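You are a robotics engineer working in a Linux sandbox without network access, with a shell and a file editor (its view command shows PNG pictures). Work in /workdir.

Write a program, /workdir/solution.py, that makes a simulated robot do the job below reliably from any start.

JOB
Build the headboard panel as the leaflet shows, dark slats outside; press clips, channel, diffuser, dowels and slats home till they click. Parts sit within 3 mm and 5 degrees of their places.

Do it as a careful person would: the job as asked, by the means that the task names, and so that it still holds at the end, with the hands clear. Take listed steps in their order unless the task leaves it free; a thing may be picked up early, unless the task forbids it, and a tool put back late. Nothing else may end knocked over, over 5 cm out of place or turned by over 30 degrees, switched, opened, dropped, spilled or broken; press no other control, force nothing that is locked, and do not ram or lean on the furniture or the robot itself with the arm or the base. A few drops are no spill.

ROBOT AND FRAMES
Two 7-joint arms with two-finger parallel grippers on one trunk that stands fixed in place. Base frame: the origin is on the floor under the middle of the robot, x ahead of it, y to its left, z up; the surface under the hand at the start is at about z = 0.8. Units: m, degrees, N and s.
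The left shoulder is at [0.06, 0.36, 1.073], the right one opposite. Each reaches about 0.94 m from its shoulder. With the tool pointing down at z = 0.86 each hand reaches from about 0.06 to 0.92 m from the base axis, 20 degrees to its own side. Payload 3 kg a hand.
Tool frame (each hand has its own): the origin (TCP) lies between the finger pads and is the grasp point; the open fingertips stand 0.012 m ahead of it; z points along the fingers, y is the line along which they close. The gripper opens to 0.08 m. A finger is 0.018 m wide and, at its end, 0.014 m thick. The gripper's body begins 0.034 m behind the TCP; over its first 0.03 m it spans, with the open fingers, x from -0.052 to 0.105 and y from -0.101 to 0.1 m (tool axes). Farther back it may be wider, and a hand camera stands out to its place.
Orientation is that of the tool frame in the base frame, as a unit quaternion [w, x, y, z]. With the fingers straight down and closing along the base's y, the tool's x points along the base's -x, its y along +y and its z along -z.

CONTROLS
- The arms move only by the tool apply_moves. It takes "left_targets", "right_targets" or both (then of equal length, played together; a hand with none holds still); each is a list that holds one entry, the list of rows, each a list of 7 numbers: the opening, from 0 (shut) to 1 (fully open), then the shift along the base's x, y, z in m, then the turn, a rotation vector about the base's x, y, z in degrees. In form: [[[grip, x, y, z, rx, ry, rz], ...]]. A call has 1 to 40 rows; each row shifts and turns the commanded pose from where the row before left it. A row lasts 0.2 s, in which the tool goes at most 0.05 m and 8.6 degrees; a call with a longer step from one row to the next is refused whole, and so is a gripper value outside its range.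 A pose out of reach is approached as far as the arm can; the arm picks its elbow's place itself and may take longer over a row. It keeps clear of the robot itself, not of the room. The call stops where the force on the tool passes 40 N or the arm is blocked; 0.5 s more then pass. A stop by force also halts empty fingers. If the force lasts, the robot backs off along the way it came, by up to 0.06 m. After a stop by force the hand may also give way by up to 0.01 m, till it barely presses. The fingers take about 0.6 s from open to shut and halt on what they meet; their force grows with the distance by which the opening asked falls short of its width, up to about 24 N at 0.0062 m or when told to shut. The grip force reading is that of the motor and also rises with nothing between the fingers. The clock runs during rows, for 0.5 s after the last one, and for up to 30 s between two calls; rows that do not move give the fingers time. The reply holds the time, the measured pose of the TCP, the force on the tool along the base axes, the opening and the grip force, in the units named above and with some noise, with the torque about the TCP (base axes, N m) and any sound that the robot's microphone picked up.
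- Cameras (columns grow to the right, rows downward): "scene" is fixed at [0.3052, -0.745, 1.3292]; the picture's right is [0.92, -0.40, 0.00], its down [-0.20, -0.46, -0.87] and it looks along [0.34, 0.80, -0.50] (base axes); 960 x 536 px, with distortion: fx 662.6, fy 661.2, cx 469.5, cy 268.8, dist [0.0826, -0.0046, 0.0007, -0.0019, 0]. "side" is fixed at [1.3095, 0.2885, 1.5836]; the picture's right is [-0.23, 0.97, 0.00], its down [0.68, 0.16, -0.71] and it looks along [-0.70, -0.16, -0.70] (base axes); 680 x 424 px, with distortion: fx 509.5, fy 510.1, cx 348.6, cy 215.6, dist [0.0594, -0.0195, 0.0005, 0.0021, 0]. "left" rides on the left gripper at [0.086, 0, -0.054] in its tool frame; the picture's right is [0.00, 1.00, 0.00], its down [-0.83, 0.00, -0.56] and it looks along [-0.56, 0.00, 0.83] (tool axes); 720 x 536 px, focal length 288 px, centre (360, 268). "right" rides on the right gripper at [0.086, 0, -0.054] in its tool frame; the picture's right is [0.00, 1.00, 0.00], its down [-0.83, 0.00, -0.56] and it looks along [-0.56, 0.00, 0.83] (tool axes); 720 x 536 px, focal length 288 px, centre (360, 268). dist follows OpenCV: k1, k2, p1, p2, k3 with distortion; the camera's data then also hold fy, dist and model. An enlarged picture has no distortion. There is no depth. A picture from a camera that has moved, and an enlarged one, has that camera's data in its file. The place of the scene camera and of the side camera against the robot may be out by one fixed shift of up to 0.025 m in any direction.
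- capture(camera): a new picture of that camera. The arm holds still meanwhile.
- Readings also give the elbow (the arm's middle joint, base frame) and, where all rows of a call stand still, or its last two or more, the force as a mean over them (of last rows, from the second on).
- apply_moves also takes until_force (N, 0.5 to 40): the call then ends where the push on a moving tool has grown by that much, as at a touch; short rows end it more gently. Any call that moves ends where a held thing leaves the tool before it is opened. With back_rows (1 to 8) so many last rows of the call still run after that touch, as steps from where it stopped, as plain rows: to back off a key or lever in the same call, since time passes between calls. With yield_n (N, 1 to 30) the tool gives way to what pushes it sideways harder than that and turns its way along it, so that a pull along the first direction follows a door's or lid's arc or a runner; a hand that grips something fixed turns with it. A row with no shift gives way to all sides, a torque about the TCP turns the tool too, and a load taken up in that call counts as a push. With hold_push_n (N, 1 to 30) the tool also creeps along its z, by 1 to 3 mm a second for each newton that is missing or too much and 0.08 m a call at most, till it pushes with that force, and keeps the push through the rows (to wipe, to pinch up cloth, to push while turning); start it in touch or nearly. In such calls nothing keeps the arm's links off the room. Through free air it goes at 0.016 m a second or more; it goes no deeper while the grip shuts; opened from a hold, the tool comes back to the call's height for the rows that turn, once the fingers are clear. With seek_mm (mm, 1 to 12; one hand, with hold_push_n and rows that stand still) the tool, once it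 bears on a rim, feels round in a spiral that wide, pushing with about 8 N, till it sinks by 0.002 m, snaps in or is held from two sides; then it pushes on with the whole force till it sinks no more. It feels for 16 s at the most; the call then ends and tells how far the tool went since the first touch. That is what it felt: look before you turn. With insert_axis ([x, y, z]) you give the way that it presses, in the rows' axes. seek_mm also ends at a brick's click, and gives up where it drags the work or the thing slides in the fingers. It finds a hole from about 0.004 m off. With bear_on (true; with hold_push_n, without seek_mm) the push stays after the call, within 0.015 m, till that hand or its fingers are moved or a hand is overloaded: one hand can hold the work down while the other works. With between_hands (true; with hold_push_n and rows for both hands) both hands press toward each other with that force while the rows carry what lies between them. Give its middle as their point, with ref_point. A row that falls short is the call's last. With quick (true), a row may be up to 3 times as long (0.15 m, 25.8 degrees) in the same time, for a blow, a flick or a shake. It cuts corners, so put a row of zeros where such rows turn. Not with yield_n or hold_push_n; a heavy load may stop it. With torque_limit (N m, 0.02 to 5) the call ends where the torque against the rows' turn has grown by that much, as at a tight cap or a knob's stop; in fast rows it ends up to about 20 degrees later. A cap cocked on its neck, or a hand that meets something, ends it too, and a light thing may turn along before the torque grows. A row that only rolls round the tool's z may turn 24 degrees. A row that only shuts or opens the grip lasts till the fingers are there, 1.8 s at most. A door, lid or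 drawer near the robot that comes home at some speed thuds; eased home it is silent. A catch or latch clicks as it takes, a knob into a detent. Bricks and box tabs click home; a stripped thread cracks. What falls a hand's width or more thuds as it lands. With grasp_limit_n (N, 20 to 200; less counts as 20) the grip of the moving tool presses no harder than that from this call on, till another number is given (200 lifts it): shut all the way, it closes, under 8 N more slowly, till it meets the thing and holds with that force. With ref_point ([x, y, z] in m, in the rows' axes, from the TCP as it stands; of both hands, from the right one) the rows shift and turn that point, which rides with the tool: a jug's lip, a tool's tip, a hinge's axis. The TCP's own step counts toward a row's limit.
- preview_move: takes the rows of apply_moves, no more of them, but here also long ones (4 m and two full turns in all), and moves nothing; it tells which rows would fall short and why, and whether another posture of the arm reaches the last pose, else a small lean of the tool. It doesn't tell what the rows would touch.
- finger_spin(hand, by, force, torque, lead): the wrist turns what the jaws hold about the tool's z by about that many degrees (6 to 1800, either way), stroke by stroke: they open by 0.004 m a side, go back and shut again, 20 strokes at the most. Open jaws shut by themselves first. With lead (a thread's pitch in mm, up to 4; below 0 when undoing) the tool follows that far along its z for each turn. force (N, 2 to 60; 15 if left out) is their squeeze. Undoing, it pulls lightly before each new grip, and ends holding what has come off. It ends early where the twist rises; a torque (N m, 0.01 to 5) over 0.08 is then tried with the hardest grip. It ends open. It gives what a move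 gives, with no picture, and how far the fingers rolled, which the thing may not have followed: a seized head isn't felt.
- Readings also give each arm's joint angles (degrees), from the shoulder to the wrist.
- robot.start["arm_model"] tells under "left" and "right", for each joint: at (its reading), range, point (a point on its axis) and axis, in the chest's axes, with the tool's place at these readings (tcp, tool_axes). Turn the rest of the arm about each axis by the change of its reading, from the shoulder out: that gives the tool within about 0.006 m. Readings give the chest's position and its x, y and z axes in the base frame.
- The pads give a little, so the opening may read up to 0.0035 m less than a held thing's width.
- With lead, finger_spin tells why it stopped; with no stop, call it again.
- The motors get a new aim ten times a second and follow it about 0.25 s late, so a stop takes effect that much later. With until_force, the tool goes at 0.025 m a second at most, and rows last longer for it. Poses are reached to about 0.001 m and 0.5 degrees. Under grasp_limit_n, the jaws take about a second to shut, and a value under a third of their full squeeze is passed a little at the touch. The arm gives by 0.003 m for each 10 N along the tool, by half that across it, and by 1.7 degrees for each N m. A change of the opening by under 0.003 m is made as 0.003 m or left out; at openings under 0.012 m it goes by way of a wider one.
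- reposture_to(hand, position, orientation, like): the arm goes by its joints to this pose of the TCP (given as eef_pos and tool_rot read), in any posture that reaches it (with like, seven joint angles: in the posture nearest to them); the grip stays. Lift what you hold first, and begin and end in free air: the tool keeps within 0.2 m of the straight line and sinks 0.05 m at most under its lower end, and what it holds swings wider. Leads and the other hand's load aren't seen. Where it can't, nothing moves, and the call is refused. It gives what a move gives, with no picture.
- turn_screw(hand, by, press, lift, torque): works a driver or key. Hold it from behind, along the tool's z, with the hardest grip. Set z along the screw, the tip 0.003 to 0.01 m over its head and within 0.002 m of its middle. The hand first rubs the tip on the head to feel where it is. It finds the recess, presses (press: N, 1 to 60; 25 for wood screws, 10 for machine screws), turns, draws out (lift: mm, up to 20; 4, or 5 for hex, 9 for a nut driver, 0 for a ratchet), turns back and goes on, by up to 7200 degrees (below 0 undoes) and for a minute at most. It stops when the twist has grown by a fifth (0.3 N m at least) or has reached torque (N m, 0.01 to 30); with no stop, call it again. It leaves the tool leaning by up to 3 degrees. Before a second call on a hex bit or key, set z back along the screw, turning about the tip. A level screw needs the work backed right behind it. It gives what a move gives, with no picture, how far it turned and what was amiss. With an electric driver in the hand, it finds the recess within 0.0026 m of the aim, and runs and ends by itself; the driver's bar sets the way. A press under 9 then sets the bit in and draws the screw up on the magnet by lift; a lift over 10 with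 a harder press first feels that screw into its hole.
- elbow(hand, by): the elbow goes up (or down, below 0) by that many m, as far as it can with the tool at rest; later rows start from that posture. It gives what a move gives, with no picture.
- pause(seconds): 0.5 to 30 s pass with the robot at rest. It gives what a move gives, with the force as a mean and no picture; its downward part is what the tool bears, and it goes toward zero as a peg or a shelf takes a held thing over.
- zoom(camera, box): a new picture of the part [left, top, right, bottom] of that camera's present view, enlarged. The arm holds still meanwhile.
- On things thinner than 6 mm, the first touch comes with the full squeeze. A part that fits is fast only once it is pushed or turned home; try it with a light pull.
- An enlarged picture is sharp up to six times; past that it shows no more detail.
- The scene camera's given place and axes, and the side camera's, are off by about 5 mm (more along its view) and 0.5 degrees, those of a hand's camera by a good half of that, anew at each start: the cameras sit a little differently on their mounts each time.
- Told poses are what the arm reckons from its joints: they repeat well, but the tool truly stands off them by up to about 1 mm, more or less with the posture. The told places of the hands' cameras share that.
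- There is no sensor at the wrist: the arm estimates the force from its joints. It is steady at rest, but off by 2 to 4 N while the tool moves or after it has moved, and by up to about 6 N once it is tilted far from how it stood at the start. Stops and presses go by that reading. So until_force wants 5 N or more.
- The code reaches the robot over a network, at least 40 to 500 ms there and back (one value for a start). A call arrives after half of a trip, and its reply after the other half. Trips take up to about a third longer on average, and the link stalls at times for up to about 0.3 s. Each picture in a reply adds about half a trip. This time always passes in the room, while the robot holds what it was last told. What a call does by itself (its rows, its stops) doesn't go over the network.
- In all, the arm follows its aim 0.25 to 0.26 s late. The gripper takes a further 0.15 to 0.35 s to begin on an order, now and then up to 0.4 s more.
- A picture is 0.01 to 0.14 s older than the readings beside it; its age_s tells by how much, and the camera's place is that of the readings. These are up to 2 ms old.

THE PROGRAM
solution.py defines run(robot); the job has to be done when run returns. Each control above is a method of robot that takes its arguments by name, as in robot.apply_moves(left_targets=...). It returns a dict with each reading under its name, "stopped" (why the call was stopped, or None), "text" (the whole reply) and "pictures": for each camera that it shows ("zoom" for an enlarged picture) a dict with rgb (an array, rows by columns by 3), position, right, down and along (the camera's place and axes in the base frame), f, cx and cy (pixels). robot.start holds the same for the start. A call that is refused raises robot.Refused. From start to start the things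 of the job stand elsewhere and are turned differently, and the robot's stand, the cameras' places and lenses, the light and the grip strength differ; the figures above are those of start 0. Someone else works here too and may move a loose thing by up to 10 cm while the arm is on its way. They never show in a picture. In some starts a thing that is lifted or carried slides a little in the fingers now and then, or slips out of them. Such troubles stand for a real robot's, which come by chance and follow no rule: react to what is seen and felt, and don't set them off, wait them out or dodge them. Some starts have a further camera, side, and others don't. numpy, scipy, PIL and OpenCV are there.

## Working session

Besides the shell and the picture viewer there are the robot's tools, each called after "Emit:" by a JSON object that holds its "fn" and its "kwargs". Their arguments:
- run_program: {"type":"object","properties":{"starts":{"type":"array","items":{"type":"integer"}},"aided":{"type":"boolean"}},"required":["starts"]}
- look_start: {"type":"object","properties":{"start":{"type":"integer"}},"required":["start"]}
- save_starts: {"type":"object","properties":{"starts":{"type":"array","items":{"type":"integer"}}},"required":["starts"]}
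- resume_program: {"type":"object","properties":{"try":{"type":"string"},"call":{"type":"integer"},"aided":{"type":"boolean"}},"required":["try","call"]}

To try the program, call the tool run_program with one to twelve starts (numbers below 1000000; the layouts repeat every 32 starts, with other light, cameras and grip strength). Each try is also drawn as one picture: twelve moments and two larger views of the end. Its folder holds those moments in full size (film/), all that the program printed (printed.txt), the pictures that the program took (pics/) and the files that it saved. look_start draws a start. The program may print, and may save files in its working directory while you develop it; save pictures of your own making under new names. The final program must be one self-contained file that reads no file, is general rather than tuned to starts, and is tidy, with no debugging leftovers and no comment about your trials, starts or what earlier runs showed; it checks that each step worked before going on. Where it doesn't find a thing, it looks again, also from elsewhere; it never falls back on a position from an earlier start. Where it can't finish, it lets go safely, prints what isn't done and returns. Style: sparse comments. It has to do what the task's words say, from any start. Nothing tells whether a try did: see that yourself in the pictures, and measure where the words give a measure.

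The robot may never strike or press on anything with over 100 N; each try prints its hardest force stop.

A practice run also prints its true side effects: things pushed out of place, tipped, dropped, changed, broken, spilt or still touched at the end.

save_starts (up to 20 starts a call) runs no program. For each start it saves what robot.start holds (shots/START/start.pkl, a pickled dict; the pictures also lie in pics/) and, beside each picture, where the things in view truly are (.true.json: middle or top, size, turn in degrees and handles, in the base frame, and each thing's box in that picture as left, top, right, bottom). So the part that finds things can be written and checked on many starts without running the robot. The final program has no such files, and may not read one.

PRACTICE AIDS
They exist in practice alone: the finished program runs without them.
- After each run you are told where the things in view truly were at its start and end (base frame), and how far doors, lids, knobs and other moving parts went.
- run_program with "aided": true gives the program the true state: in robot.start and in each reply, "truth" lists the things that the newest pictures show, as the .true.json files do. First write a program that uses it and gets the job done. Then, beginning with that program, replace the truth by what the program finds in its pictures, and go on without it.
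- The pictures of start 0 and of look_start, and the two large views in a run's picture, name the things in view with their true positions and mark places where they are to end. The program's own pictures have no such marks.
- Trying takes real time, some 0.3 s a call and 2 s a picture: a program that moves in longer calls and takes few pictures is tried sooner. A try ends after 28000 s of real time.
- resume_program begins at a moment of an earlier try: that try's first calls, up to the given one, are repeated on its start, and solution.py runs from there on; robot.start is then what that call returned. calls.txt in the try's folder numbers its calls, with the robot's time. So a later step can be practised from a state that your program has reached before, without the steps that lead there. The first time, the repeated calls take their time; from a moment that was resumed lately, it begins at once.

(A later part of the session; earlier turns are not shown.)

```bash
cd /workdir && cat src/a_core.py src/b_fit.py
```

```text
"""Assembles the headboard panel: rails, clips, channel, diode bar, diffuser, dowels, slats."""
from collections import namedtuple
from itertools import product

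import cv2
import numpy as np
from scipy import ndimage as ndi
from scipy.optimize import least_squares
from scipy.spatial.transform import Rotation

cv2.setNumThreads(1)

MM = 1e-3
UP = np.array([0.0, 0.0, 1.0])
DOWN = np.diag([-1.0, 1.0, -1.0])
TIP = 12.4 * MM
LENS = np.array([0.086, 0.0, -0.054])
LENS_AXES = np.array([[0, 1, 0], [-0.82682, 0, -0.56246], [-0.56246, 0, 0.82682]]).T
WIDTH, HEIGHT = 720, 536
# From the logarithms of red, green and blue to brightness, warmth and yellowness.
TONES = np.float32([[0, 1, -0.5], [1, 0, 1], [0, -1, -0.5]])


class Trouble(Exception):
    pass


def vec(*values):
    return np.array(values, float)


def unit(v):
    return v / np.maximum(np.linalg.norm(v, axis=-1, keepdims=True), 1e-12)


def turn(rotvec):
    return Rotation.from_rotvec(rotvec, degrees=True).as_matrix()


def rotvec(R):
    return Rotation.from_matrix(R).as_rotvec(degrees=True)


def rx(angle):
    return turn([angle, 0, 0])


def ry(angle):
    return turn([0, angle, 0])


def rz(angle):
    return turn([0, 0, angle])


def wrap(angle, period=360.0):
    return (angle + period / 2) % period - period / 2


def heading(v):
    return np.degrees(np.arctan2(v[1], v[0]))


def lattice(*ranges):
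    return np.stack(np.meshgrid(*ranges), -1).reshape(-1, len(ranges))


def steps(reach, step):
    return np.arange(-int(reach / step), int(reach / step) + 1) * step


class Pose:
    def __init__(self, p, R=np.eye(3)):
        self.p, self.R = np.array(p, float), np.array(R, float)

    def __matmul__(self, other):
        if isinstance(other, Pose):
            return Pose(self.p + self.R @ other.p, self.R @ other.R)
        return np.asarray(other) @ self.R.T + self.p

    def inv(self):
        return Pose(-self.R.T @ self.p, self.R.T)

    def moved(self, shift):
        return Pose(self.p + shift, self.R)

    @property
    def yaw(self):
        return heading(self.R[:, 0])


def downward(p, yaw=0.0, tilt=0.0):
    """Tool pose with the fingers down; a positive tilt lifts the camera."""
    return Pose(p, rz(yaw) @ ry(tilt) @ DOWN)


class View:
    """A hand camera's picture together with the pose of that hand."""

    def __init__(self, picture, tool, hand):
        self.rgb = picture["rgb"]
        self.f, self.centre = picture["f"], vec(picture["cx"], picture["cy"]) - 0.5
        self.tool, self.opening, self.neutral = tool, hand.width, hand.neutral
        self.camera = tool @ hand.mount
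        self.cache = {}

    def project(self, points):
        q = (points - self.camera.p) @ self.camera.R
        depth = np.maximum(q[..., 2], 1e-3)
        return self.centre + self.f * q[..., :2] / depth[..., None], depth

    def inside(self, uv, margin=2):
        return ((uv > margin) & (uv < vec(WIDTH, HEIGHT) - 1 - margin)).all(-1)

    def ray(self, uv):
        d = (np.asarray(uv, float) - self.centre) / self.f
        return np.concatenate([d, np.ones_like(d[..., :1])], -1) @ self.camera.R.T

    def on_level(self, uv, z):
        d = self.ray(uv)
        return self.camera.p + d * (z - self.camera.p[2]) / d[..., 2:]

    def smooth(self, sigma):
        return cv2.GaussianBlur(self.rgb.astype(np.float32), (0, 0), sigma)

    def colours(self, uv, sigma=0.7):
        """The blurred picture's colours at these pixels."""
        key = round(max(float(sigma), 0.6), 1)
        if key not in self.cache:
            self.cache[key] = np.uint16(self.smooth(key) * 256)
        return sample(self.cache[key], uv) / np.float32(256)

    def likeness(self, shape, uv, shade=0.0):
        """How well the colours at these pixels suit the part, from 0 to 1, allowing for shade and burnt-out channels."""
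        rgb = self.colours(uv)
        gaps = np.log(rgb + 4) - np.float32(self.neutral + shape.tone) @ np.linalg.inv(TONES)
        gaps = np.where(rgb > 247, gaps.max(-1, keepdims=True), gaps) @ TONES
        gaps[..., 0] -= np.clip(gaps[..., 0], -shade, min(shade, 0.2))
        return np.exp(-0.1 * ((gaps / shape.spread) ** 2).sum(-1) ** 1.5)

    def strokes(self, radius):
        """Edge strength (up to 255) in eight directions, spread over the radius in pixels."""
        key = ("strokes", int(max(round(radius), 1)))
        if key not in self.cache:
            sigma = max(key[1] / 3, 1)
            a, b = edge_field(self.smooth(sigma), 0.1 / sigma ** 0.5)
            kernel = cv2.getStructuringElement(cv2.MORPH_ELLIPSE, (2 * key[1] + 1,) * 2)
            layers = (np.maximum(a * np.cos(t) + b * np.sin(t), 0) ** 3 / (a * a + b * b + 1e-6)
                      for t in np.arange(8, dtype=np.float32) * np.float32(np.pi / 4))
            self.cache[key] = np.array([cv2.GaussianBlur(cv2.dilate(np.uint8(m * 255 + 0.5), kernel), (0, 0), key[1] / 2) for m in layers])
        return self.cache[key]


def edge_field(rgb, faint):
    """Cosine and sine of twice the edges' direction, scaled by their strength (at most 1)."""
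    root = np.sqrt(rgb + 4)
    du, dv = (cv2.Sobel(root, -1, *order, scale=1 / 8) for order in ((1, 0), (0, 1)))
    ones = np.ones(3, np.float32)
    a, b = (du * du - dv * dv) @ ones, 2 * (du * dv) @ ones
    scale = np.hypot(a, b) + faint ** 2
    return a / scale, b / scale


def sample(image, uv):
    flat = uv.reshape(-1, 2).astype(np.float32)
    count = len(flat)
    flat = np.resize(flat, (count // 1024 + 1, 1024, 2))
    out = cv2.remap(image, flat, None, cv2.INTER_LINEAR, borderMode=cv2.BORDER_REPLICATE)
    return out.reshape((-1,) + image.shape[2:])[:count].reshape(uv.shape[:-1] + image.shape[2:])


def peaks(score, grid, least):
    """The grid's points where the score has a peak, the highest first."""
    tops = (score == ndi.maximum_filter(score, 15)) & (score > least)
    return grid[tops][np.argsort(-score[tops])]


def level_grid(low, high, step, z):
    xs, ys = np.arange(low[0], high[0], step), np.arange(low[1], high[1], step)
    return np.stack([*np.meshgrid(xs, ys, indexing="ij"), np.full((len(xs), len(ys)), z)], -1)


def blocked(points, eye, middles, halves):
    """Whether the line of sight from each point to the eye passes through one of the boxes."""
    if not len(middles):
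        return np.zeros(len(points), bool)
    d = (eye - points)[:, None]
    d = np.where(abs(d) < 1e-9, 1e-9, d)
    a, b = (middles - halves - points[:, None]) / d, (middles + halves - points[:, None]) / d
    enter, leave = np.minimum(a, b).max(-1), np.maximum(a, b).min(-1)
    return ((enter < leave) & (leave > 0) & (enter < 1)).any(1)


def behind_fingers(view, points, margin=0.3 * MM):
    w = view.opening / 2 / MM
    boxes = MM * np.array([box for s in (-1, 1) for box in (
        (0, s * (w + 7), 2, 9, 6.6, 8), (0, s * (w + 12), -10, 9.5, 6, 4), (0, s * (w + 18), -26, 11, 10, 12))]
                          + [(0, 0, -70, 14, 101, 36)])
    local = view.tool.inv()
    return blocked(local @ points, local @ view.camera.p, boxes[:, :3], boxes[:, 3:] + margin)


class Shape:
    """Edge model in mm, x along the part: boxes with rounded edges, holes along z, or a rod."""

    def __init__(self, name, size, boxes=None, bevel=0.3, holes=(), rod=False, tone=(0, 0, 0), spread=(.3, .13, .04)):
        self.name, self.size, self.rod = name, MM * vec(*size), rod
        self.long, self.reversible = size[0] > 100, boxes is None
        self.tone, self.spread = np.float32(tone), np.float32(spread)
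        boxes = np.reshape([(0, 0, 0, *size, bevel)] if boxes is None else boxes, (-1, 7)) * MM
        self.middles, self.halves, self.bevels = boxes[:, :3], boxes[:, 3:6] / 2, boxes[:, 6]
        self.holes = np.reshape(holes, (-1, 5)) * MM
        self.corners = np.array([[x, y, z] for x in (-.5, .5) for y in (-.5, .5) for z in (-.5, .5)]) * self.size
        rows = []
        for middle, half, radius in zip(self.middles, self.halves, self.bevels):
            for along, a, b in (np.roll(np.eye(3), -k, 0) for k in range(3)):
                reach = half @ along - radius
                count = int(np.clip(np.sqrt(abs(reach) / MM) * 3, 0, 30))
                for t in (np.arange(count) + 0.5) / count * 2 - 1:
                    for u, v in ((a, b), (a, -b), (-a, b), (-a, -b)):
                        core = middle + along * t * reach + (u + v) * (half - radius)
                        rows.append([*core, *along, *u, *v, radius])
        self.rows = np.reshape(rows, (-1, 13))

    def edges(self, eye):
        """Points and directions of the edges seen from the eye, in the part's frame."""
        if self.rod:
            return self.rod_edges(eye)
        core, along, u, v, radius = np.split(self.rows, [3, 6, 9, 12], 1)
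        fu, fv = ((eye - core) * u).sum(1, keepdims=True), ((eye - core) * v).sum(1, keepdims=True)
        crease = (fu > 0) & (fv > 0)
        normal = unit(np.where(crease, u + v, abs(fv) * u + abs(fu) * v))
        keep = (((fu > 0) | (fv > 0)) & ~(crease & (radius > 1.5 * MM)))[:, 0]
        points, along = (core + radius * normal)[keep], along[keep]
        outside = points + 0.3 * MM * normal[keep]
        for x, y, radius, low, high in self.holes:
            ring, tangent = circle(20)
            ring = vec(x, y, high if eye[2] > 0 else low) + radius * ring
            points, along = np.r_[points, ring], np.r_[along, tangent]
            outside = np.r_[outside, ring + 0.3 * MM * np.sign(eye[2]) * UP]
        seen = ~blocked(outside, eye, self.middles, self.halves - 0.3 * self.bevels[:, None])
        return points[seen], along[seen]

    def rod_edges(self, eye):
        half, radius, chamfer = self.size[0] / 2, self.size[1] / 2, self.bevels[0]
        across = vec(0, eye[1], eye[2])
        cosine = min(radius / np.linalg.norm(across), 1.0)
        toward = unit(across)
        aside = np.cross([1, 0, 0], toward) * np.sqrt(1 - cosine ** 2)
        xs = np.linspace(-1, 1, 12)[:, None] * vec(half - 2 * chamfer, 0, 0)
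        points = [xs + radius * (cosine * toward + s * aside) for s in (-1, 1)]
        along = [np.tile(vec(1, 0, 0), (24, 1))]
        ring, tangent = (np.roll(a, 1, 1) for a in circle(24))
        for s in (-1, 1):
            for x, r, flat in ((half, radius - chamfer, True), (half - chamfer, radius, False)):
                rim = vec(s * x, 0, 0) + r * ring
                sight = unit(eye - rim)
                end, side = s * sight[:, 0], (sight * ring).sum(1)
                seen = (end + side > 0) & (end < 0) if flat else (end + side > 0) != (side > 0)
                seen |= flat & (end > 0)
                points.append(rim[seen])
                along.append(tangent[seen])
        return np.concatenate(points), np.concatenate(along)


def as_it_lies(shape, pose):
    """The frame and size of a part, a long one's turned about its length so that z is up."""
    quarter = rx(-90 * round(np.degrees(np.arctan2(*pose.R[2, 1:])) / 90) * shape.long)
    return Pose(pose.p, pose.R @ quarter), abs(shape.size @ quarter)


def circle(count):
    a = np.linspace(0, 2 * np.pi, count, endpoint=False)
    return np.stack([np.cos(a), np.sin(a), 0 * a], -1), np.stack([-np.sin(a), np.cos(a), 0 * a], -1)


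def seek_edges(view, points, along, reach):
    """For each model point the nearest strong edge across it: its pixel, normal and weight."""
    uv, depth = view.project(points)
    tangent = unit(view.project(points + 0.1 * MM * along)[0] - uv)
    normal = tangent[:, ::-1] * [1, -1]
    scale = view.f / depth
    span = np.maximum(reach * scale, 2.5)
    steps = np.linspace(-1, 1, 21)
    sigma = max(np.median(span) / 8, 0.8)
    line = uv[:, None] + normal[:, None] * (span[:, None] * steps)[..., None]
    blur = 2 ** (round(2 * np.log2(sigma)) / 2)
    colour = sum(view.colours(line + tangent[:, None] * k * 1.5 * sigma, blur) for k in (-1, 0, 1)) / 3 + 4
    colour = colour ** 1.5 / (3 * colour.mean(1, keepdims=True))
    slope = np.linalg.norm(np.gradient(colour, axis=1), axis=-1) * (10 * sigma / span)[:, None]
    peak = (slope[:, 1:-1] >= slope[:, :-2]) & (slope[:, 1:-1] >= slope[:, 2:])
    k = 1 + (peak * slope[:, 1:-1] * np.exp(-1.5 * steps[1:-1] ** 2)).argmax(1)
    a, b, c = (slope[np.arange(len(k)), k + d] for d in (-1, 0, 1))
    offset = (steps[k] + 0.1 * np.clip((a - c) / (2 * (a - 2 * b + c) - 1e-9), -0.5, 0.5)) * span
    weight = peak.any(1) * b ** 2 / (b ** 2 + 0.12 ** 2) * view.inside(line[:, 0]) * view.inside(line[:, -1])
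    return uv + normal * offset[:, None], normal, weight


class Thing:
    def __init__(self, shape, pose, worth=1.0):
        self.shape, self.pose, self.worth, self.moved = shape, pose, worth, False
        self.inspected = False

    @property
    def top(self):
        return (self.pose @ self.shape.corners)[:, 2].max()

    def distance(self, points):
        """Distance of the points from the thing's hull, below zero inside."""
        gaps = abs(self.pose.inv() @ points)
        if self.shape.rod:
            gaps = np.stack([gaps[..., 0], np.hypot(gaps[..., 1], gaps[..., 2])], -1)
        gaps = gaps - self.shape.size[:gaps.shape[-1]] / 2
        return np.linalg.norm(np.maximum(gaps, 0), axis=-1) + np.minimum(gaps.max(-1), 0)

    def hides(self, points, eye, margin=-0.5 * MM):
        local = self.pose.inv()
        return blocked(local @ points, local @ eye, self.shape.middles, self.shape.halves + margin)

    def covers(self, points, margin=0.0):
        """Whether the points lie over or under the thing."""
        outline = cv2.convexHull(np.float32(self.pose @ self.shape.corners)[:, :2].copy())[:, 0]
        inward = unit(np.roll(outline, -1, 0) - outline)[:, ::-1] * [-1, 1]
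        return (points[..., :2] @ inward.T - (outline * inward).sum(1) > -margin).all(-1)


def in_sight(view, points, others=()):
    seen = view.inside(view.project(points)[0], 4) & ~behind_fingers(view, points)
    for thing in others:
        seen &= ~thing.hides(points, view.camera.p)
    return seen


def visible_edges(shape, pose, view, others=()):
    points, along = shape.edges(pose.inv() @ view.camera.p)
    points, along = pose @ points, along @ pose.R.T
    seen = in_sight(view, points, others)
    return points[seen], along[seen]


def support(shape, pose, views, blur, shifts=np.zeros((1, 3)), others=()):
    """Share of the edges that the pictures show, for each shift; edges along and across count alike."""
    sums, counts = np.zeros((2, len(shifts))), np.zeros((2, 1))
    for view in views:
        points, along = visible_edges(shape, pose, view, others)
        if len(points) < 5:
            continue
        uv, depth = view.project(points)
        du, dv = (view.project(points + 0.1 * MM * along)[0] - uv).T
        layer = np.round(np.arctan2(du, -dv) / (np.pi / 8)).astype(int) % 8
        u, v = np.round(view.project(points + shifts[:, None])[0]).astype(int).T
        found = view.strokes(blur * view.f / np.median(depth))[layer[:, None], v.clip(0, HEIGHT - 1), u.clip(0, WIDTH - 1)]
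        lengthwise = abs(along @ pose.R[:, 0]) > 0.999
        sums += [found[lengthwise].sum(0), found[~lengthwise].sum(0)]
        counts += [[lengthwise.sum()], [(~lengthwise).sum()]]
    return (sums / (counts + 2)).mean(0) / 255


def fit_pose(shape, pose, views, reaches=(3, 1.5, 0.8, 0.5), slack=(20, 20, 20, 20, 20, 20), others=()):
    """Refines a pose on the pictures' edges; slack (mm, degrees; axes as it lies) ties it to where it began.

    Returns the pose and the share of the model's edges that were found.
    """
    prior, axes = pose, as_it_lies(shape, pose)[0].R
    stiffness = np.diag(1 / vec(*slack) ** 2)
    quality = 0.0
    for reach in np.repeat(reaches, 2):
        J, gaps, weights = [], [], []
        for view in views:
            points, along = visible_edges(shape, pose, view, others)
            if len(points) < 5:
                continue
            target, normal, weight = seek_edges(view, points, along, reach * MM)
            uv, depth = view.project(points)
            slant = ((uv - view.centre) * normal).sum(1, keepdims=True) / view.f
            push = np.c_[normal, -slant] @ view.camera.R.T @ axes
            lever = (points - pose.p) @ axes / MM
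            J.append(np.c_[push, np.radians(np.cross(lever, push))])
            gaps.append(((target - uv) * normal).sum(1) * depth / view.f / MM)
            weights.append(weight)
        if not J:
            return pose, 0.0
        J, gaps, weights = map(np.concatenate, (J, gaps, weights))
        drift = np.r_[(pose.p - prior.p) @ axes / MM, rotvec(pose.R @ prior.R.T) @ axes]
        step = np.zeros(6)
        for _ in range(4):
            w = weights / (1 + ((gaps - J @ step) / (0.35 * reach)) ** 2) / (0.6 * reach) ** 2
            step = np.linalg.solve(J.T @ (w[:, None] * J) + stiffness, J.T @ (w * gaps) - stiffness @ drift)
        pose = Pose(pose.p + axes @ step[:3] * MM, turn(axes @ step[3:]) @ pose.R)
        quality = np.mean(weights * np.exp(-((gaps - J @ step) / max(0.4, reach / 2)) ** 2))
    return pose, quality


RAIL = Shape("rail", (250, 22, 22), holes=[(x, 0, 3.7, -11, 11) for x in (-78, 78)], tone=(-.17, .82, .02))
CLIP = Shape("clip", (15.8, 22.6, 15.8), [(0, 0, -6.05, 15.75, 18.9, 3.6, 0.15), (0, -10.38, 0, 15.75, 1.85, 15.7, 0.15),
                                          (0, 10.38, 0, 15.75, 1.85, 15.7, 0.15)], holes=[(0, 0, 3.5, -7.85, -4.25)],
             tone=(0, .07, -.02), spread=(.7, .12, .04))
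CHANNEL = Shape("channel", (190, 18, 15), [(0, 0, -6.6, 190, 14.4, 1.8, 0.4), (0, -8.1, 0, 190, 1.8, 15, 0.5),
                                           (0, 8.1, 0, 190, 1.8, 15, 0.5)], tone=(.1, 0, -.03), spread=(.6, .2, .04))
BAR = Shape("diode bar", (186, 12, 8), [(0, 0, 0, 186, 12.3, 8, 1)] + [(15 * k - 82.5, 0, 4.6, 5.2, 5.2, 0, 0) for k in range(12)],
            tone=(.55, 1.3, .38), spread=(.3, .5, .18))
DIFFUSER = Shape("diffuser", (190, 18, 13), [(0, 0, 1.3, 190, 18, 10.4, 3.2), (0, 0, -4, 188, 13.8, 5, 1.0)],
                 tone=(.73, .19, 0), spread=(.2, .07, .03))
DOWEL = Shape("dowel", (30, 10, 10), bevel=1.25, rod=True, tone=(.25, .76, .07), spread=(.4, .13, .04))
PALE = Shape("pale slat", (190, 30, 18), holes=[(x, 0, 5.7, -9, 9) for x in (-60, 60)], tone=(.35, .79, .10))
DARK = Shape("dark slat", (190, 30, 18), holes=[(x, 0, 5.7, -9, 9) for x in (-60, 60)], tone=(-.55, .55, -.07),
             spread=(.3, .16, .045))
RACK = Shape("rack", (265, 25.5, 10), holes=[(34 * k - 119, 0, 5.5, -5, 5) for k in range(8)], tone=(.38, .74, .07))
```

```bash
cd /workdir && cat src/c_hand.py src/d_board.py
```

```text
class Hand:
    """One arm; keeps track of its commanded pose and of its camera's mount."""
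    snaps = 0

    def __init__(self, robot, name):
        self.robot, self.name = robot, name
        self.side = 1 if name == "left" else -1
        self.shoulder = vec(*robot.start["chest position"]) + robot.start["arm_model"][name]["point"][0]
        self.mount = Pose(LENS, LENS_AXES)
        self.grip, self.neutral, self.sunk = 1.0, np.zeros(3), 0.0
        self.board = self.load = None
        self.read(robot.start)
        self.aim = self.pose

    def read(self, reply):
        w, x, y, z = reply[self.name + "_tool_rot"]
        self.pose = Pose(reply[self.name + "_eef_pos"], Rotation.from_quat([x, y, z, w]).as_matrix())
        self.width = reply[self.name + "_gripper_width"]
        self.force = vec(*reply[self.name + "_wrist_force"])
        self.joints = reply[self.name + "_joint angles"]
        self.stopped = reply["stopped"]
        Hand.snaps += "snap" in reply["text"].partition("heard")[2]

    def azimuth(self, p):
        return heading(p - self.shoulder)

    def roll_for(self, p, yaw):
        """Angle of the last joint with the fingers down at this place."""
        return self.side * (yaw - self.azimuth(p))

    @property
    def yaw(self):
        rough = self.azimuth(self.pose.p) + self.side * self.joints[6]
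        return rough + wrap(heading(self.pose.R[:, 1]) - 90 - rough)

    def yaw_for(self, pose):
        """The pose's yaw, unwrapped into the last joint's range, or None."""
        for extra in (0, -360, 360):
            yaw = wrap(heading(pose.R[:, 1]) - 90) + extra
            if -198 < self.roll_for(pose.p, yaw) < 108:
                return yaw
        return None

    def stretch(self, pose):
        """Distance from the shoulder to the wrist; the arm is straight at 0.719 m."""
        flange = pose.p - 0.207 * pose.R[:, 2] - self.shoulder
        along = flange @ pose.R[:, 2]
        return np.hypot(np.linalg.norm(flange - along * pose.R[:, 2]) - 0.088, along)

    def reaches(self, pose, limit=0.700):
        return self.stretch(pose) < limit and self.yaw_for(pose) is not None

    def rows_to(self, start, goal, step, yaw_change=0.0):
        swing = rotvec(goal.R @ (rz(yaw_change) @ start.R).T)
        count = int(max(1, np.ceil(np.linalg.norm(goal.p - start.p) / step),
                        np.ceil((abs(yaw_change) + np.linalg.norm(swing)) / 8)))
        rows, last = [], start.R
        for k in range(1, count + 1):
            R = rz(yaw_change * k / count) @ turn(rz(-yaw_change) @ swing * k / count) @ start.R
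            rows.append([self.grip, *((goal.p - start.p) / count), *rotvec(R @ last.T)])
            last = R
        return rows

    def play(self, rows, **options):
        for first in range(0, len(rows), 40):
            part = [[float(v) for v in row] for row in rows[first:first + 40]]
            self.read(self.robot.apply_moves(**{self.name + "_targets": [part]}, **options))
            if self.stopped:
                self.aim = self.pose
                return False
            for row in part:
                self.aim = Pose(self.aim.p + row[1:4], turn(row[4:]) @ self.aim.R)
        return True

    def go(self, *goals, step=0.045):
        """Moves along straight lines and comes to rest."""
        rows, start, yaw = [], self.aim, self.yaw
        for goal in goals:
            new_yaw = self.yaw_for(goal)
            change = 0.0 if new_yaw is None or abs(new_yaw - yaw) < 30 else new_yaw - yaw
            rows += self.rows_to(start, goal, step, change)
            start, yaw = goal, yaw if new_yaw is None else new_yaw
        if not self.play(rows + self.still(3)):
            raise Trouble("the %s arm was stopped: %s" % (self.name, self.stopped))
        if not self.is_at(goal, 2.5):
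            self.aim = self.pose
            self.play(self.rows_to(self.aim, goal, 4 * MM) + self.still(2), until_force=8)
        if not self.is_at(goal, 4):
            raise Trouble("the %s arm falls short" % self.name)

    def still(self, count):
        return [[self.grip] + [0] * 6] * count

    def is_at(self, goal, tolerance):
        """Whether the tool is within so many mm and degrees of the goal."""
        return max(np.linalg.norm(self.pose.p - goal.p) / MM, np.linalg.norm(rotvec(goal.R @ self.pose.R.T))) < tolerance

    def feel(self, goal, step=3 * MM, force=7):
        """Moves slowly and stops at a touch; tells whether the way was free."""
        return self.play(self.rows_to(self.aim, goal, step), until_force=force)

    def creep(self, goal, force=7):
        """Feels its way to the goal; as the force reading is rough, it gives up only at the second touch."""
        return self.feel(goal, force=force) or self.feel(goal, force=force) or self.is_at(goal, 2)

    def settle(self, goal, tolerance=0.25):
        """Nudges the arm till its reading is at the goal; the wrist moves in jerks, so a slight lean is left."""
        for _ in range(6):
            gap, twist = goal.p - self.pose.p, rotvec(goal.R @ self.pose.R.T)
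            twist = twist * (abs(twist) > vec(0.8, 0.8, tolerance))
            if np.linalg.norm(gap * [1, 1, 0.3]) < tolerance * MM and not twist.any():
                break
            if not self.is_at(goal, 4) or not self.is_at(self.aim, 4):
                break
            if not self.play([[self.grip, *gap * 0.7, *twist * 0.6]], until_force=9):
                break

    def push(self, force, moves=np.zeros((7, 6)), **options):
        """Presses down through the moves."""
        if self.pose.R[2, 2] > -0.998:
            options["insert_axis"] = [0.0, 0.0, -1.0]
        self.play([[self.grip, *move] for move in moves], hold_push_n=force, **options)
        self.aim, self.sunk = self.pose, 0.6 * MM * force

    def ease(self):
        """After a push the commanded pose lies deeper than the tool; one quick row takes that back."""
        if self.sunk:
            self.play([[self.grip, *(UP * self.sunk), 0, 0, 0]] + self.still(2))
            self.aim, self.sunk = self.pose, 0.0

    def within_reach(self, pose):
        """The pose, drawn toward the shoulder if the arm is too short for it."""
        return pose.moved(unit((self.shoulder - pose.p) * [1, 1, 0]) * max(self.stretch(pose) - 0.70, 0))

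    @property
    def inward(self):
        """The way against which the arm drifts when it presses down."""
        return unit((self.shoulder - self.pose.p) * [1, 1, 0])

    @property
    def holds(self):
        return self.grip == 0 and self.width > 3 * MM

    def repose(self, goal, leaning=False):
        """Goes to the pose by the joints, with the elbow up."""
        azimuth = -self.side * self.azimuth(goal.p)
        wrist = [65, 48, azimuth - 140] if leaning else [0, 50, self.roll_for(goal.p, self.yaw_for(goal))]
        x, y, z, w = Rotation.from_matrix(goal.R).as_quat()
        self.read(self.robot.reposture_to(hand=self.name, position=goal.p.tolist(), orientation=[w, x, y, z],
                                          like=[float(v) for v in (azimuth, 15, 0, 120, *wrist)]))
        self.aim = goal if self.is_at(goal, 2) else self.pose
        if self.stopped:
            raise Trouble("the %s arm was stopped: %s" % (self.name, self.stopped))

    def wait(self, seconds=0.5):
        self.read(self.robot.pause(seconds=seconds))

    def set_opening(self, width):
        self.grip = float(np.clip(width / 0.08, 0, 1))
        self.play(self.still(4))

    def look(self, points=None, margin=0.0):
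        """A picture, enlarged round the given points."""
        box = None
        if points is not None:
            camera = self.pose @ self.mount
            q = (np.reshape(points, (-1, 3)) - camera.p) @ camera.R
            depth = np.maximum(q[:, 2:], 0.02)
            uv, pad = vec(WIDTH, HEIGHT) / 2 + 288.1 * q[:, :2] / depth, 288.1 * margin / depth
            low = np.clip((uv - pad).min(0), 0, [WIDTH, HEIGHT])
            high = np.clip((uv + pad).max(0), 0, [WIDTH, HEIGHT])
            share = max(((high - low) / [WIDTH, HEIGHT]).max(), 1 / 6)
            if share < 0.9:
                size = share * vec(WIDTH, HEIGHT)
                corner = np.clip((low + high - size) / 2, 0, vec(WIDTH, HEIGHT) - size)
                box = [float(v) for v in (*corner, *(corner + size))]
        if box is None:
            picture = self.robot.capture(camera=self.name)["pictures"][self.name]
        else:
            picture = self.robot.zoom(camera=self.name, box=box)["pictures"]["zoom"]
        axes = np.array([picture["right"], picture["down"], picture["along"]]).T
        view = View(picture, Pose(self.pose.p, Rotation.from_matrix(axes @ LENS_AXES.T).as_matrix()), self)
        seen(self, view)  # DEV
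        return view


RINGS = MM * np.array([[x, y, 0] for x in (-60, 60) for y in (-104, -52, 52, 104)], float)

RING_EDGES = Shape("rings", (240, 250, 0), [], holes=[(x, y, 7.8, 0, 0) for x, y, _ in RINGS / MM])


def ring_map(view, grid, step):
    radius = np.hypot(*np.mgrid[-12:13, -12:13]) * step
    size = int(10.5 * MM / step)
    template = (abs(radius - 6.7 * MM) < 1.2 * MM).astype(np.float32)[12 - size:13 + size, 12 - size:13 + size]
    uv = view.project(grid)[0]
    rgb = view.colours(uv) * view.inside(uv)[..., None]
    warm = np.pad(rgb[..., 0] - 0.6 * rgb[..., 2], size, mode="edge").astype(np.float32)
    return cv2.matchTemplate(warm, template, cv2.TM_CCOEFF_NORMED)


def find_board(view):
    """Rough pose of the board from the pattern of its eight ringed holes."""
    z, step = 0.827, 1.0 * MM
    grid = level_grid((0.25, -0.45), (0.95, 0.45), step, z)
    spots = peaks(ring_map(view, grid, step), grid, 0.45)[:40] @ [1, 1j, 0]
    pattern, best = RINGS @ [1, 1j, 0], (5, None, None)
    for a in spots:
        for b in spots:
            for i, j in ((0, 2), (1, 3), (4, 6), (5, 7)):
                scale = (b - a) / (pattern[j] - pattern[i])
                if 0.85 < abs(scale) < 1.15 and scale.real > 0:
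                    gaps = abs(a + (pattern - pattern[i])[:, None] * scale - spots).min(1)
                    votes = np.clip(1 - (gaps / (6 * MM)) ** 2, 0, 1).sum()
                    if votes > best[0]:
                        best = (votes, a - pattern[i] * scale, scale)
    if best[1] is None:
        return None
    _, middle, scale = best
    eye = view.camera.p
    return Pose(eye + (vec(middle.real, middle.imag, z) - eye) / abs(scale), rz(np.angle(scale, deg=True)))


def find_ring(view, guess, search=8 * MM):
    """Pixel of a ring's centre, from its outer edge, or None."""
    step, half = 0.9 * MM, search + 10 * MM
    if not view.inside(view.project(guess)[0]):
        return None
    grid = level_grid(guess - half, guess + half, step, guess[2])
    score = ring_map(view, grid, step) * (np.linalg.norm(grid - guess, axis=-1) < search)
    if score.max() < 0.5:
        return None
    centre = grid.reshape(-1, 3)[score.argmax()]
    angles = np.linspace(0, 2 * np.pi, 48, endpoint=False)
    out = np.stack([np.cos(angles), np.sin(angles), 0 * angles], -1)
    radii = np.arange(6.3, 10.0, 0.05) * MM
    terms = np.c_[out[:, :2], np.ones(48)]
    for _ in range(3):
        uv = view.project(centre + out[:, None] * radii[:, None])[0]
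        if not view.inside(uv).all():
            return None
        fall = -np.diff(ndi.gaussian_filter1d(view.colours(uv)[..., 0], 4, axis=1), axis=1)
        fall = np.maximum(fall - 0.5 * fall.max(1, keepdims=True), 0) + 1e-9
        edge = fall @ (radii[1:] + radii[:-1]) / 2 / fall.sum(1)
        fit = np.linalg.lstsq(terms, edge, rcond=None)[0]
        centre = centre + [fit[0], fit[1], 0]
    return view.project(centre)[0] if np.std(edge - terms @ fit) < 0.25 * MM else None


def finger_edges(opening):
    """Edges of the fingertips on their faces toward the camera, in the tool frame."""
    points, along = [], []
    for s in (-1, 1):
        for y in (9.25, 14.2):
            points += [(9, s * (opening / 2 / MM + y), z) for z in np.linspace(-4, 7, 8)]
            along += [(0, 0, 1)] * 8
        points += [(9, s * (opening / 2 / MM + y), 9.57) for y in np.linspace(10.2, 13, 8)]
        along += [(0, 1, 0)] * 8
    return MM * np.array(points), np.array(along, float)


def solve_mount(board, board_views, finger_views):
    """Camera mount and board pose that explain the rings and the fingertips in the pictures."""
    rings = []
    for view in board_views:
        found = [(ring, find_ring(view, board @ ring, 14 * MM)) for ring in RINGS]
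        found = [pair for pair in found if pair[1] is not None]
        if len(found) >= 4:
            rings.append((view, *map(np.array, zip(*found))))
    if len(rings) < 4:
        raise Trouble("the board's holes are not seen well enough")
    tips = []

    def errors(x):
        mount = Pose(LENS + x[:3] * MM, turn(x[3:6]) @ LENS_AXES)
        pose = Pose(board.p + x[6:9] * MM, turn(x[9:]) @ board.R)
        for view in board_views + finger_views:
            view.camera = view.tool @ mount
        out = []
        for view, points, pixels in rings:
            uv, depth = view.project(pose @ points)
            out.append(((uv - pixels) * depth[:, None] / view.f / MM).ravel())
        for view, points, pixels, normal, weight in tips:
            uv, depth = view.project(points)
            out.append(((uv - pixels) * normal).sum(1) * weight * depth / view.f / MM)
        return np.concatenate(out)

    x = least_squares(errors, np.zeros(12)).x
    for reach in (2.0, 1.0, 0.5):
        errors(x)
        tips = []
        for view in finger_views:
            points, along = finger_edges(view.opening)
            points = view.tool @ points
            tips.append((view, points, *seek_edges(view, points, along @ view.tool.R.T, reach * MM)))
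        x = least_squares(errors, x, loss="soft_l1", f_scale=0.2).x
    spread = np.median(abs(errors(x)))
    return (Pose(LENS + x[:3] * MM, turn(x[3:6]) @ LENS_AXES),
            Pose(board.p + x[6:9] * MM, rz(x[11]) @ board.R), spread)
```

```bash
cd /workdir && cat src/e_find.py src/f_job.py
```

```text
MAT, TABLE = -18 * MM, -27 * MM
AREA = vec(-0.2, -0.66), vec(0.28, 0.70)


def mat_tone(views, board):
    """Colour of the mat, which serves as the camera's grey card."""
    grid = level_grid((-0.14, -0.42), (0.13, 0.42), 5 * MM, MAT).reshape(-1, 3)
    points = board @ grid[abs(grid[:, 1]) > 0.15]
    rgb = np.concatenate([v.colours(v.project(points[in_sight(v, points)])[0]) for v in views])
    found = np.log(rgb + 4) @ TONES
    return np.median(found[found[:, 1] < np.percentile(found[:, 1], 40)], 0)


def plan_view(views, grid, layers):
    """Mean over the pictures of what layers(view, pixels) gives on a level grid; steep views count most."""
    total, weights = np.zeros(grid.shape, np.float32), np.full(grid.shape[:2], 1e-3, np.float32)
    coarse = grid[::8, ::8]
    for view in views:
        seen = in_sight(view, coarse.reshape(-1, 3)).reshape(coarse.shape[:2])
        seen = ndi.binary_erosion(seen, border_value=1) * unit(view.camera.p - coarse)[..., 2] ** 6
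        weight = np.kron(np.float32(seen), np.ones((8, 8), np.float32))[:len(grid), :grid.shape[1]]
        for box in ndi.find_objects(np.uint8(weight > 0)):
            total[box] += np.dstack(layers(view, view.project(grid[box])[0])) * weight[box][..., None]
            weights[box] += weight[box]
    return total / weights[..., None]


def outlines(maps, length, width, angles):
    """Places (row, column, angle) where a rectangle's edges and colour show, the best first."""
    rows, columns = np.nonzero(cv2.blur(maps[..., 2], (int(width),) * 2) > 0.25)
    if not len(rows):
        return []
    spots, found = np.c_[columns, rows].astype(float), []
    half_length, half_width = int(round(length / 2)), int(round(width / 2))
    for angle in angles:
        c, s = np.cos(np.radians(angle)), np.sin(np.radians(angle))
        axes = np.array([[s, c], [c, -s]])
        low, high = (spots @ axes.T).min(0) - width, (spots @ axes.T).max(0) + width
        a, b, colour = cv2.split(cv2.warpAffine(maps, np.c_[axes, -low], tuple(np.int32(high - low))))
        lengthwise = a * np.float32(c * c - s * s) - b * np.float32(2 * c * s)
        sides = cv2.blur(lengthwise, (2 * half_length + 1, 1))
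        ends = cv2.blur(-lengthwise, (1, 2 * half_width - 1))
        left, right = np.roll(sides, half_width, 0), np.roll(sides, -half_width, 0)
        score = np.minimum(left, right) + 0.3 * (left + right + np.roll(ends, half_length, 1) + np.roll(ends, -half_length, 1))
        score = (score + 0.5) * cv2.blur(colour, (2 * half_length - 1, 2 * half_width - 1))
        for v, u in np.argwhere((score == cv2.dilate(score, np.ones((2 * half_width + 1,) * 2))) & (score > 0.4)):
            found.append((score[v, u], *((vec(u, v) + low) @ axes)[::-1], angle))
    return sorted(found, reverse=True)


def colour_share(shape, pose, views, others, shade):
    pose, size = as_it_lies(shape, pose)
    top = {DOWEL: 0, CLIP: -6 * MM}.get(shape, size[2] / 2)
    points = pose @ np.array([[x * size[0], y * size[1], top] for x in np.linspace(-.42, .42, 12) for y in (-.25, .25)])
    found = np.concatenate([view.likeness(shape, view.project(points[in_sight(view, points, others)])[0], shade)
                            for view in views])
    return found.sum() / (len(found) + 1)


def proposals(shape, views, board, base, others, roll=0):
    """Poses where the part may lie on this level, the likeliest first."""
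    step, turn_step = (1.25 * MM, 15) if shape.rod else (2 * MM, 3)
    size = abs(rx(roll) @ shape.size)
    grid = board @ level_grid(AREA[0], AREA[1] - (0.07 * shape.rod, 0), step, base + size[2] * (0.6 if shape.rod else 1))
    maps = plan_view(views, grid, lambda v, uv: [*edge_field(v.colours(uv, 1), 0.15), v.likeness(shape, uv)])
    for thing in others:
        maps[..., 2][thing.covers(grid)] = 0
    poses = []
    for score, row, column, angle in outlines(maps, *size[:2] / step, range(0, 180, turn_step)):
        pose = board @ Pose([*(AREA[0] + step * vec(row, column)), base + size[2] / 2], rz(angle) @ rx(roll))
        if all(np.linalg.norm((pose.p - p.p) @ p.R / shape.size) > 0.4 or abs(wrap(pose.yaw - p.yaw, 180)) > 3 * turn_step
               for p in poses):
            poses.append(pose)
        if len(poses) > 30:
            break
    return poses


def clip_proposals(views, board, base, others):
    """Small grey things with edges in all directions."""
    def layers(view, uv):
        a, b = edge_field(view.smooth(1), 0.15)
        return cv2.split(sample(np.dstack([a, b, np.hypot(a, b)]), uv) * view.likeness(CLIP, uv)[..., None].astype(np.float32))

    grid = board @ level_grid(AREA[0], (0.17, AREA[1][1]), 1.5 * MM, base + 8 * MM)
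    maps = plan_view(views, grid, layers)
    for thing in others:
        maps[thing.covers(grid, 2 * MM)] = 0
    a, b, strength = cv2.split(cv2.GaussianBlur(maps, (0, 0), 5))
    return [Pose(p, board.R) for p in peaks(strength - np.hypot(a, b), grid, 0.25)]


def upright_proposals(views, board, base, others):
    """Places where the top of a standing dowel shows."""
    grid = board @ level_grid(*AREA, 1.5 * MM, base + DOWEL.size[0])
    colour = plan_view(views, grid, lambda view, uv: [view.likeness(DOWEL, uv, 0.2)] * 3)[..., 0]
    score = ndi.gaussian_filter(colour, 1.5) - ndi.gaussian_filter(colour, 4)
    for thing in others:
        score[thing.covers(grid, 2 * MM)] = 0
    return [Pose(p - UP * DOWEL.size[0] / 2, ry(90)) for p in peaks(score, grid, 0.2)]


def near(things, pose, distance):
    return [t for t in things if t.covers(pose.p, distance) or t.shape.name == "table"]


def best_views(shape, pose, views, others, count=4):
    points = as_it_lies(shape, pose)[0] @ (shape.corners * [0.9, 0.5, 0] + UP * shape.size[2] * 0.3)
    worth = [in_sight(v, points, others).mean() * unit(v.camera.p - pose.p)[2] ** 2 for v in views]
    return [views[k] for k in np.argsort(worth)[::-1][:count] if worth[k] > 0.25 * max(worth)]


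def scan(shape, poses, shifts, views, blur, others=(), count=1):
    """The best of all poses and shifts; at most one for each pose."""
    scores = np.array([support(shape, pose, views, blur, shifts, others) for pose in poses])
    return [poses[k].moved(shifts[scores[k].argmax()]) for k in np.argsort(-scores.max(1))[:count]]


def merit(shape, pose, views, others, blur, shade=0.3):
    return support(shape, pose, views, blur, others=others)[0] * min(colour_share(shape, pose, views, others, shade) / 0.65, 1)


def clip_poses(p):
    """A clip at this place in all the ways in which it may rest."""
    rests = [rz(yaw) @ R for R, span in ((rx(0), 180), (rx(180), 180), (ry(90), 360), (rx(90), 360)) for yaw in range(0, span, 15)]
    return [Pose(p, R) for R in rests + [ry(tilt) @ R for tilt in (-55, -38, -20, 30) for R in rests[:12]]]


def floor_under(pose, things):
    return max(t.top for t in things if t.shape.name == "table" or t.covers(pose.p) and (
        t.shape.name in ("board", "mat") or t.shape.long and t.top < pose.p[2] - 2 * MM))


def best_fit(shape, fits, views, others, blur):
    """The fit that the pictures bear out best, with its merit; lying flat is preferred where it suits them too."""
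    def trust(pose):
        if shape is CLIP and any(t.distance(pose @ (0.7 * shape.corners)).min() < 0 for t in others):
            return 0.7
        if shape.long and pose.R[2, 2] < 0.95:
            return 0.92 if as_it_lies(shape, pose)[0].R[2, 2] > 0.98 else 0.86
        return 1.0

    pose, worth = max(((p, merit(shape, p, views, others, blur) * trust(p)) for p in fits), key=lambda pair: pair[1])
    if shape.rod and worth < 0.7:
        upright = Pose([*pose.p[:2], floor_under(pose, others) + shape.size[0] / 2], ry(90))
        upright = scan(shape, [upright], MM * lattice(steps(21, 1.5), steps(21, 1.5), (0,)), views, 1.2 * MM, others)[0]
        upright = fit_pose(shape, upright, views, (2, 1, 0.6), (1, 3, 3, 0.01, 0.5, 0.5), others)[0]
        if merit(shape, upright, views, others, blur) > worth:
            return upright, merit(shape, upright, views, others, blur)
    lying, size = as_it_lies(shape, pose)
    flat = Pose([*pose.p[:2], floor_under(pose, others) + size[2] / 2], rz(pose.yaw) @ lying.R.T @ pose.R)
    if abs(flat.p[2] - pose.p[2]) < 4 * MM and (abs(pose.R[2, 0]) < 0.2 if shape.rod else lying.R[2, 2] > 0.96):
        flat = fit_pose(shape, flat, views, (2, 1, 0.6), (3, 3, 0.03, 0.01, 0.01, 3), others)[0]
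        flat_worth = merit(shape, flat, views, others, blur) * trust(flat)
        if flat_worth > worth - 0.04:
            return flat, max(worth, flat_worth)
    if shape.rod and abs(pose.R[2, 0]) < 0.7:
        ends = (pose @ Pose([x, 0, 0]) for x in (-13 * MM, 13 * MM))
        pose = pose.moved(UP * np.clip(max(floor_under(end, others) + 4.5 * MM - end.p[2] for end in ends), 0, 3 * MM))
    return pose, worth


def which_way_up(shape, pose, views, others, blur):
    """The best fit of a long part that may have rolled over, or may lean on something."""
    lying, size = as_it_lies(shape, pose)
    fits, span = [pose], 180 if shape.reversible else 360
    for roll in range(0, span, 90):
        rolled = Pose(pose.p + UP * (abs(rx(roll) @ shape.size)[2] - size[2]) / 2, lying.R @ rx(roll))
        rolled = scan(shape, [rolled], MM * lattice(steps(2, 1), steps(5, 0.5), (0,)) @ lying.R.T, views, 1.2 * blur, others)[0]
        fits.append(fit_pose(shape, rolled, views, (1.2, 0.6), (3, 3, 0.03, 0.01, 0.01, 3), others)[0])
    base = level_frame(pose.R[:, 0])
    leaning = [Pose(pose.p, base @ rx(roll)) for roll in range(-60, span - 60, 15) if 20 < roll % 90 < 70]
    for guess in scan(shape, leaning, MM * lattice((0,), steps(9, 1.5), steps(12, 1.5)) @ base.T, views, MM, others, 3):
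        fits.append(fit_pose(shape, guess, views, (2.5, 1.2, 0.8), (5, 4, 4, 3, 3, 2), others)[0])
    return best_fit(shape, fits, views, others, blur)


def refine(shape, pose, views, others):
    """The pose fitted to the survey's pictures, and how well they bear it out."""
    others = near(others, pose, shape.size[0] / 2 + 0.03)
    views = best_views(shape, pose, views, others)
    if len(views) < 2:
        return pose, 0.0
    if shape is CLIP:
        tries = scan(CLIP, clip_poses(pose.p), MM * lattice(steps(12, 2), steps(12, 2), (-9, -4.5, 0)), views, 1.2 * MM, count=7)
    else:
        turns = lattice(steps(10, 5), steps(28, 14)) if shape.rod else lattice(steps(1.2, 1.2), (0,))
        tries = [Pose(pose.p, rz(yaw) @ pose.R @ ry(pitch)) for yaw, pitch in turns]
        shifts = MM * lattice(steps(6, 2), steps(3, 1.5), steps(6, 2)) @ as_it_lies(shape, pose)[0].R.T
        tries = scan(shape, tries, shifts, views, 1.5 * MM, others, 1 + 2 * shape.rod)
    slack = {DOWEL: (5, 5, 5, 0.01, 15, 10), CLIP: (3, 3, 3, 8, 8, 8)}.get(shape, (5, 5, 5, 4, 4, 3))
    pose, worth = best_fit(shape, [fit_pose(shape, p, views, (3, 1.5, 1), slack, others)[0] for p in tries], views, others, MM)
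    return which_way_up(shape, pose, views, others, MM) if shape.long and pose.R[2, 2] < 0.9 and worth > 0.25 else (pose, worth)


def refine_close(shape, pose, views, others):
    """The pose fitted to close pictures, and how well they bear it out."""
    slack = {DOWEL: (5, 5, 5, 0.01, 15, 10), CLIP: (3, 3, 3, 8, 8, 8)}.get(shape, (5, 5, 5, 8, 4, 3))
    turns = lattice((0,), steps(32, 8)) if shape.rod else lattice(steps(8, 8), steps(1, 1) * (8 if shape is CLIP else 1))
    axes = as_it_lies(shape, pose)[0].R
    tries = [Pose(pose.p, axes @ rx(roll) @ rz(yaw) @ axes.T @ pose.R) for roll, yaw in turns]
    tries = [pose] + scan(shape, tries, MM * lattice(steps(8, 1.3), steps(6, 1.3), steps(6, 1.3)) @ axes.T, views, MM, others, 2)
    if shape is CLIP:
        tries += scan(CLIP, clip_poses(pose.p), MM * lattice(steps(12, 1.5), steps(12, 1.5), steps(4, 2)), views, 1.2 * MM, count=8)
    fits = [fit_pose(shape, p, views, (2.5, 1.2, 0.6), slack, others)[0] for p in tries]
    pose, worth = best_fit(shape, fits, views, others, 0.4 * MM)
    return which_way_up(shape, pose, views, others, 0.4 * MM) if shape.long else (pose, worth)


def refine_held(shape, held, view):
    """The part's pose between the pads, where it may have slid or pivoted, and how well the picture bears it out."""
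    shifts = MM * lattice(steps(45 if shape.long else 9, 1), (0,), steps(8, 1)) @ view.tool.R.T
    pivots = [view.tool @ Pose([0, 0, 0], ry(angle)) @ held for angle in (steps(12, 1.5) if shape.long else steps(24, 6))]
    slack = (3, 0.5, 3, 0.01, 4, 0.5) if shape.rod else (3, 0.5, 2, 0.7, 3, 0.5)
    tries = [view.tool @ held] + scan(shape, pivots, shifts, [view], 0.7 * MM, count=2)
    if shape.rod:
        tries += scan(shape, pivots, shifts / 3, [view], 0.7 * MM, count=2)
    fits = [fit_pose(shape, p, [view], (1.5, 0.8, 0.5), slack) for p in tries]
    merits = [quality ** 2 if shape.rod else support(shape, p, [view], 0.35 * MM)[0] for p, quality in fits]
    doubts = [0.03 * (k > 0) + np.linalg.norm((p.p - tries[0].p) @ view.tool.R * (20 if shape.rod else vec(1, 0, 12)))
              for k, (p, _) in enumerate(fits)]
    best = np.argmax(np.subtract(merits, doubts))
    return view.tool.inv() @ fits[best][0], merits[best]


def refine_placed(shape, home, view, others):
    """The pose of a part that should be in its home, and how well the picture bears it out."""
    shifts = MM * lattice(steps(6 if shape is BAR else 1, 1), (0,), np.arange(0, 10))
    slack = (4, 0.5, 0.5, 0.01, 2, 2) if shape.rod else (2 if shape.long else 0.5, 0.5, 4, 1, 2, 0.5)
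    tries = [home] + scan(shape, [home], shifts, [view], 0.5 * MM, others)
    fits = [fit_pose(shape, p, [view], (1.5, 0.8), slack, others)[0] for p in tries]
    merits = [merit(shape, p, [view], others, 0.4 * MM, 1.2) for p in fits]
    best = np.argmax(merits + vec(0.03, 0))
    return fits[best], merits[best]


def find_loose(views, board, fixed, wanted, mirages=(), upset=None):
    """The loose things in the survey's pictures, so many of each shape as are wanted; known mirages rank last.

    What is missing or may have been upset is also sought on its side, or on top of other things.
    """
    things = []
    for shape in (RACK, RAIL, PALE, DARK, BAR, DIFFUSER, DOWEL, CHANNEL, CLIP):
        found = []
        usual = [(base, min(base, MAT) if shape.rod else base, 0) for base in (MAT, TABLE, 0.0, 0.02)]
        odd = [(base, base, 90) for base in (MAT, 0.0, TABLE)] if shape.long else [(z, z, 0) for z in MM * vec(-8, 2, 20, 29)]
        for k, (base, floor, roll) in enumerate(usual + odd):
            if sum(worth > (0.72 if k < len(usual) or shape is upset else 0) for _, worth in found) >= wanted[shape]:
                break
            above = [t for t in fixed + things if t.top > board.p[2] + floor + 3 * MM
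                     and t.shape.name not in ("mat", "board" if base >= 0 else "")]
            guesses = (clip_proposals(views, board, base, above) if shape is CLIP
                       else proposals(shape, views, board, base, above, roll))[:wanted[shape] + 4]
            if shape is DOWEL:
                guesses += upright_proposals(views, board, base, above)[:wanted[shape] + 2]
            if shape is DOWEL and base == MAT:
                guesses += [t.pose @ Pose([x, 0, 10 * MM], ry(90)) for t in things if t.shape is RACK for x in RACK.holes[:, 0]]
            for guess in guesses:
                if sum(worth > 0.78 for _, worth in found) < wanted[shape]:
                    pose, worth = refine(shape, guess, views, fixed + things)
                    doubt = 0.15 * any(t.shape is shape and np.linalg.norm(t.pose.p - pose.p) < 0.012 for t in mirages)
                    doubt += 0.05 * (abs(pose.R[2, 0]) > 0.85)
                    found = distinct(shape, found + [(pose, max(worth - doubt, min(worth, 0.63)))], fixed + things)
        things += [Thing(shape, pose, worth) for pose, worth in found[:wanted[shape]]]
    return things


def distinct(shape, found, others):
    """The good finds, without those that share their room with a better one."""
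    kept = []
    for pose, worth in sorted(found, key=lambda pair: -pair[1]):
        core = pose @ (np.linspace(-0.4, 0.4, 9)[:, None] * vec(shape.size[0], 0, 0))
        rivals = [t for t in others if t.shape is not RACK or abs(pose.R[2, 0]) < 0.9] + [Thing(shape, p) for p, _ in kept]
        afloat = shape.rod and min(t.distance(core).min() for t in others) > 10 * MM
        if worth > 0.62 and not afloat and all(np.mean(t.distance(core) < 2 * MM) < 0.35 for t in rivals):
            kept.append((pose, worth))
    return kept


def fixtures():
    """The board with its pins and studs, the jig's corners, the mat and the table."""
    boxes = [("board", 0, 0, -9, 240, 250, 18), ("mat", -5, 0, -22.5, 290, 850, 9), ("table", 400, 0, -77, 1200, 2400, 100)]
    for x, y in lattice((-1, 1), (-1, 1)):
        boxes += [("jig", 111 * x, 131 * y, -15, 40, 10, 6), ("jig", 126 * x, 111 * y, -15, 10, 30, 6),
                  ("pin", 108 * x, 78 * y, 8, 6, 6, 16)]
    boxes += [("stud", x, 0, 2, 6, 6, 4) for x in (-55, 55)]
    return [Thing(Shape(name, box[3:]), Pose(MM * vec(*box[:3]))) for name, *box in boxes]


def calibrate(hand):
    """Finds the board with this hand and measures how its camera truly sits."""
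    s, board = hand.side, None
    for x, y in ((0.48, 0.06), (0.56, 0.12), (0.42, 0.0), (0.58, 0.0)):
        hand.go(downward((x, s * y, 1.10)))
        board = find_board(hand.look())
        if board is not None:
            break
    else:
        raise Trouble("the board is not found")
    views, tips = [], []
    for shift, yaw, tilt in (((-.03, 0, .17), 0, 0), ((0, s * .03, .15), -s * 70, 0), ((-.03, s * .03, .15), s * 50, 0),
                             ((-.05, s * .04, .13), 0, -22), ((-.06, s * .05, .14), 0, 15), ((-.05, s * .04, .10), 0, 0)):
        hand.go(hand.within_reach(downward(board.p + shift, yaw, tilt)))
        views.append(hand.look(board @ RINGS, 0.025))
    for opening in (0.03, 0.07):
        hand.set_opening(opening)
        hand.wait()
        tips.append(hand.look(hand.pose @ finger_edges(opening)[0], 0.012))
    hand.set_opening(0.08)
    hand.mount, hand.board, spread = solve_mount(board, views, tips)
    log("calib", hand.name, show(hand.board), "%.2f" % spread)  # DEV
    if spread > 0.3:
        raise Trouble("the %s camera cannot be calibrated" % hand.name)
```

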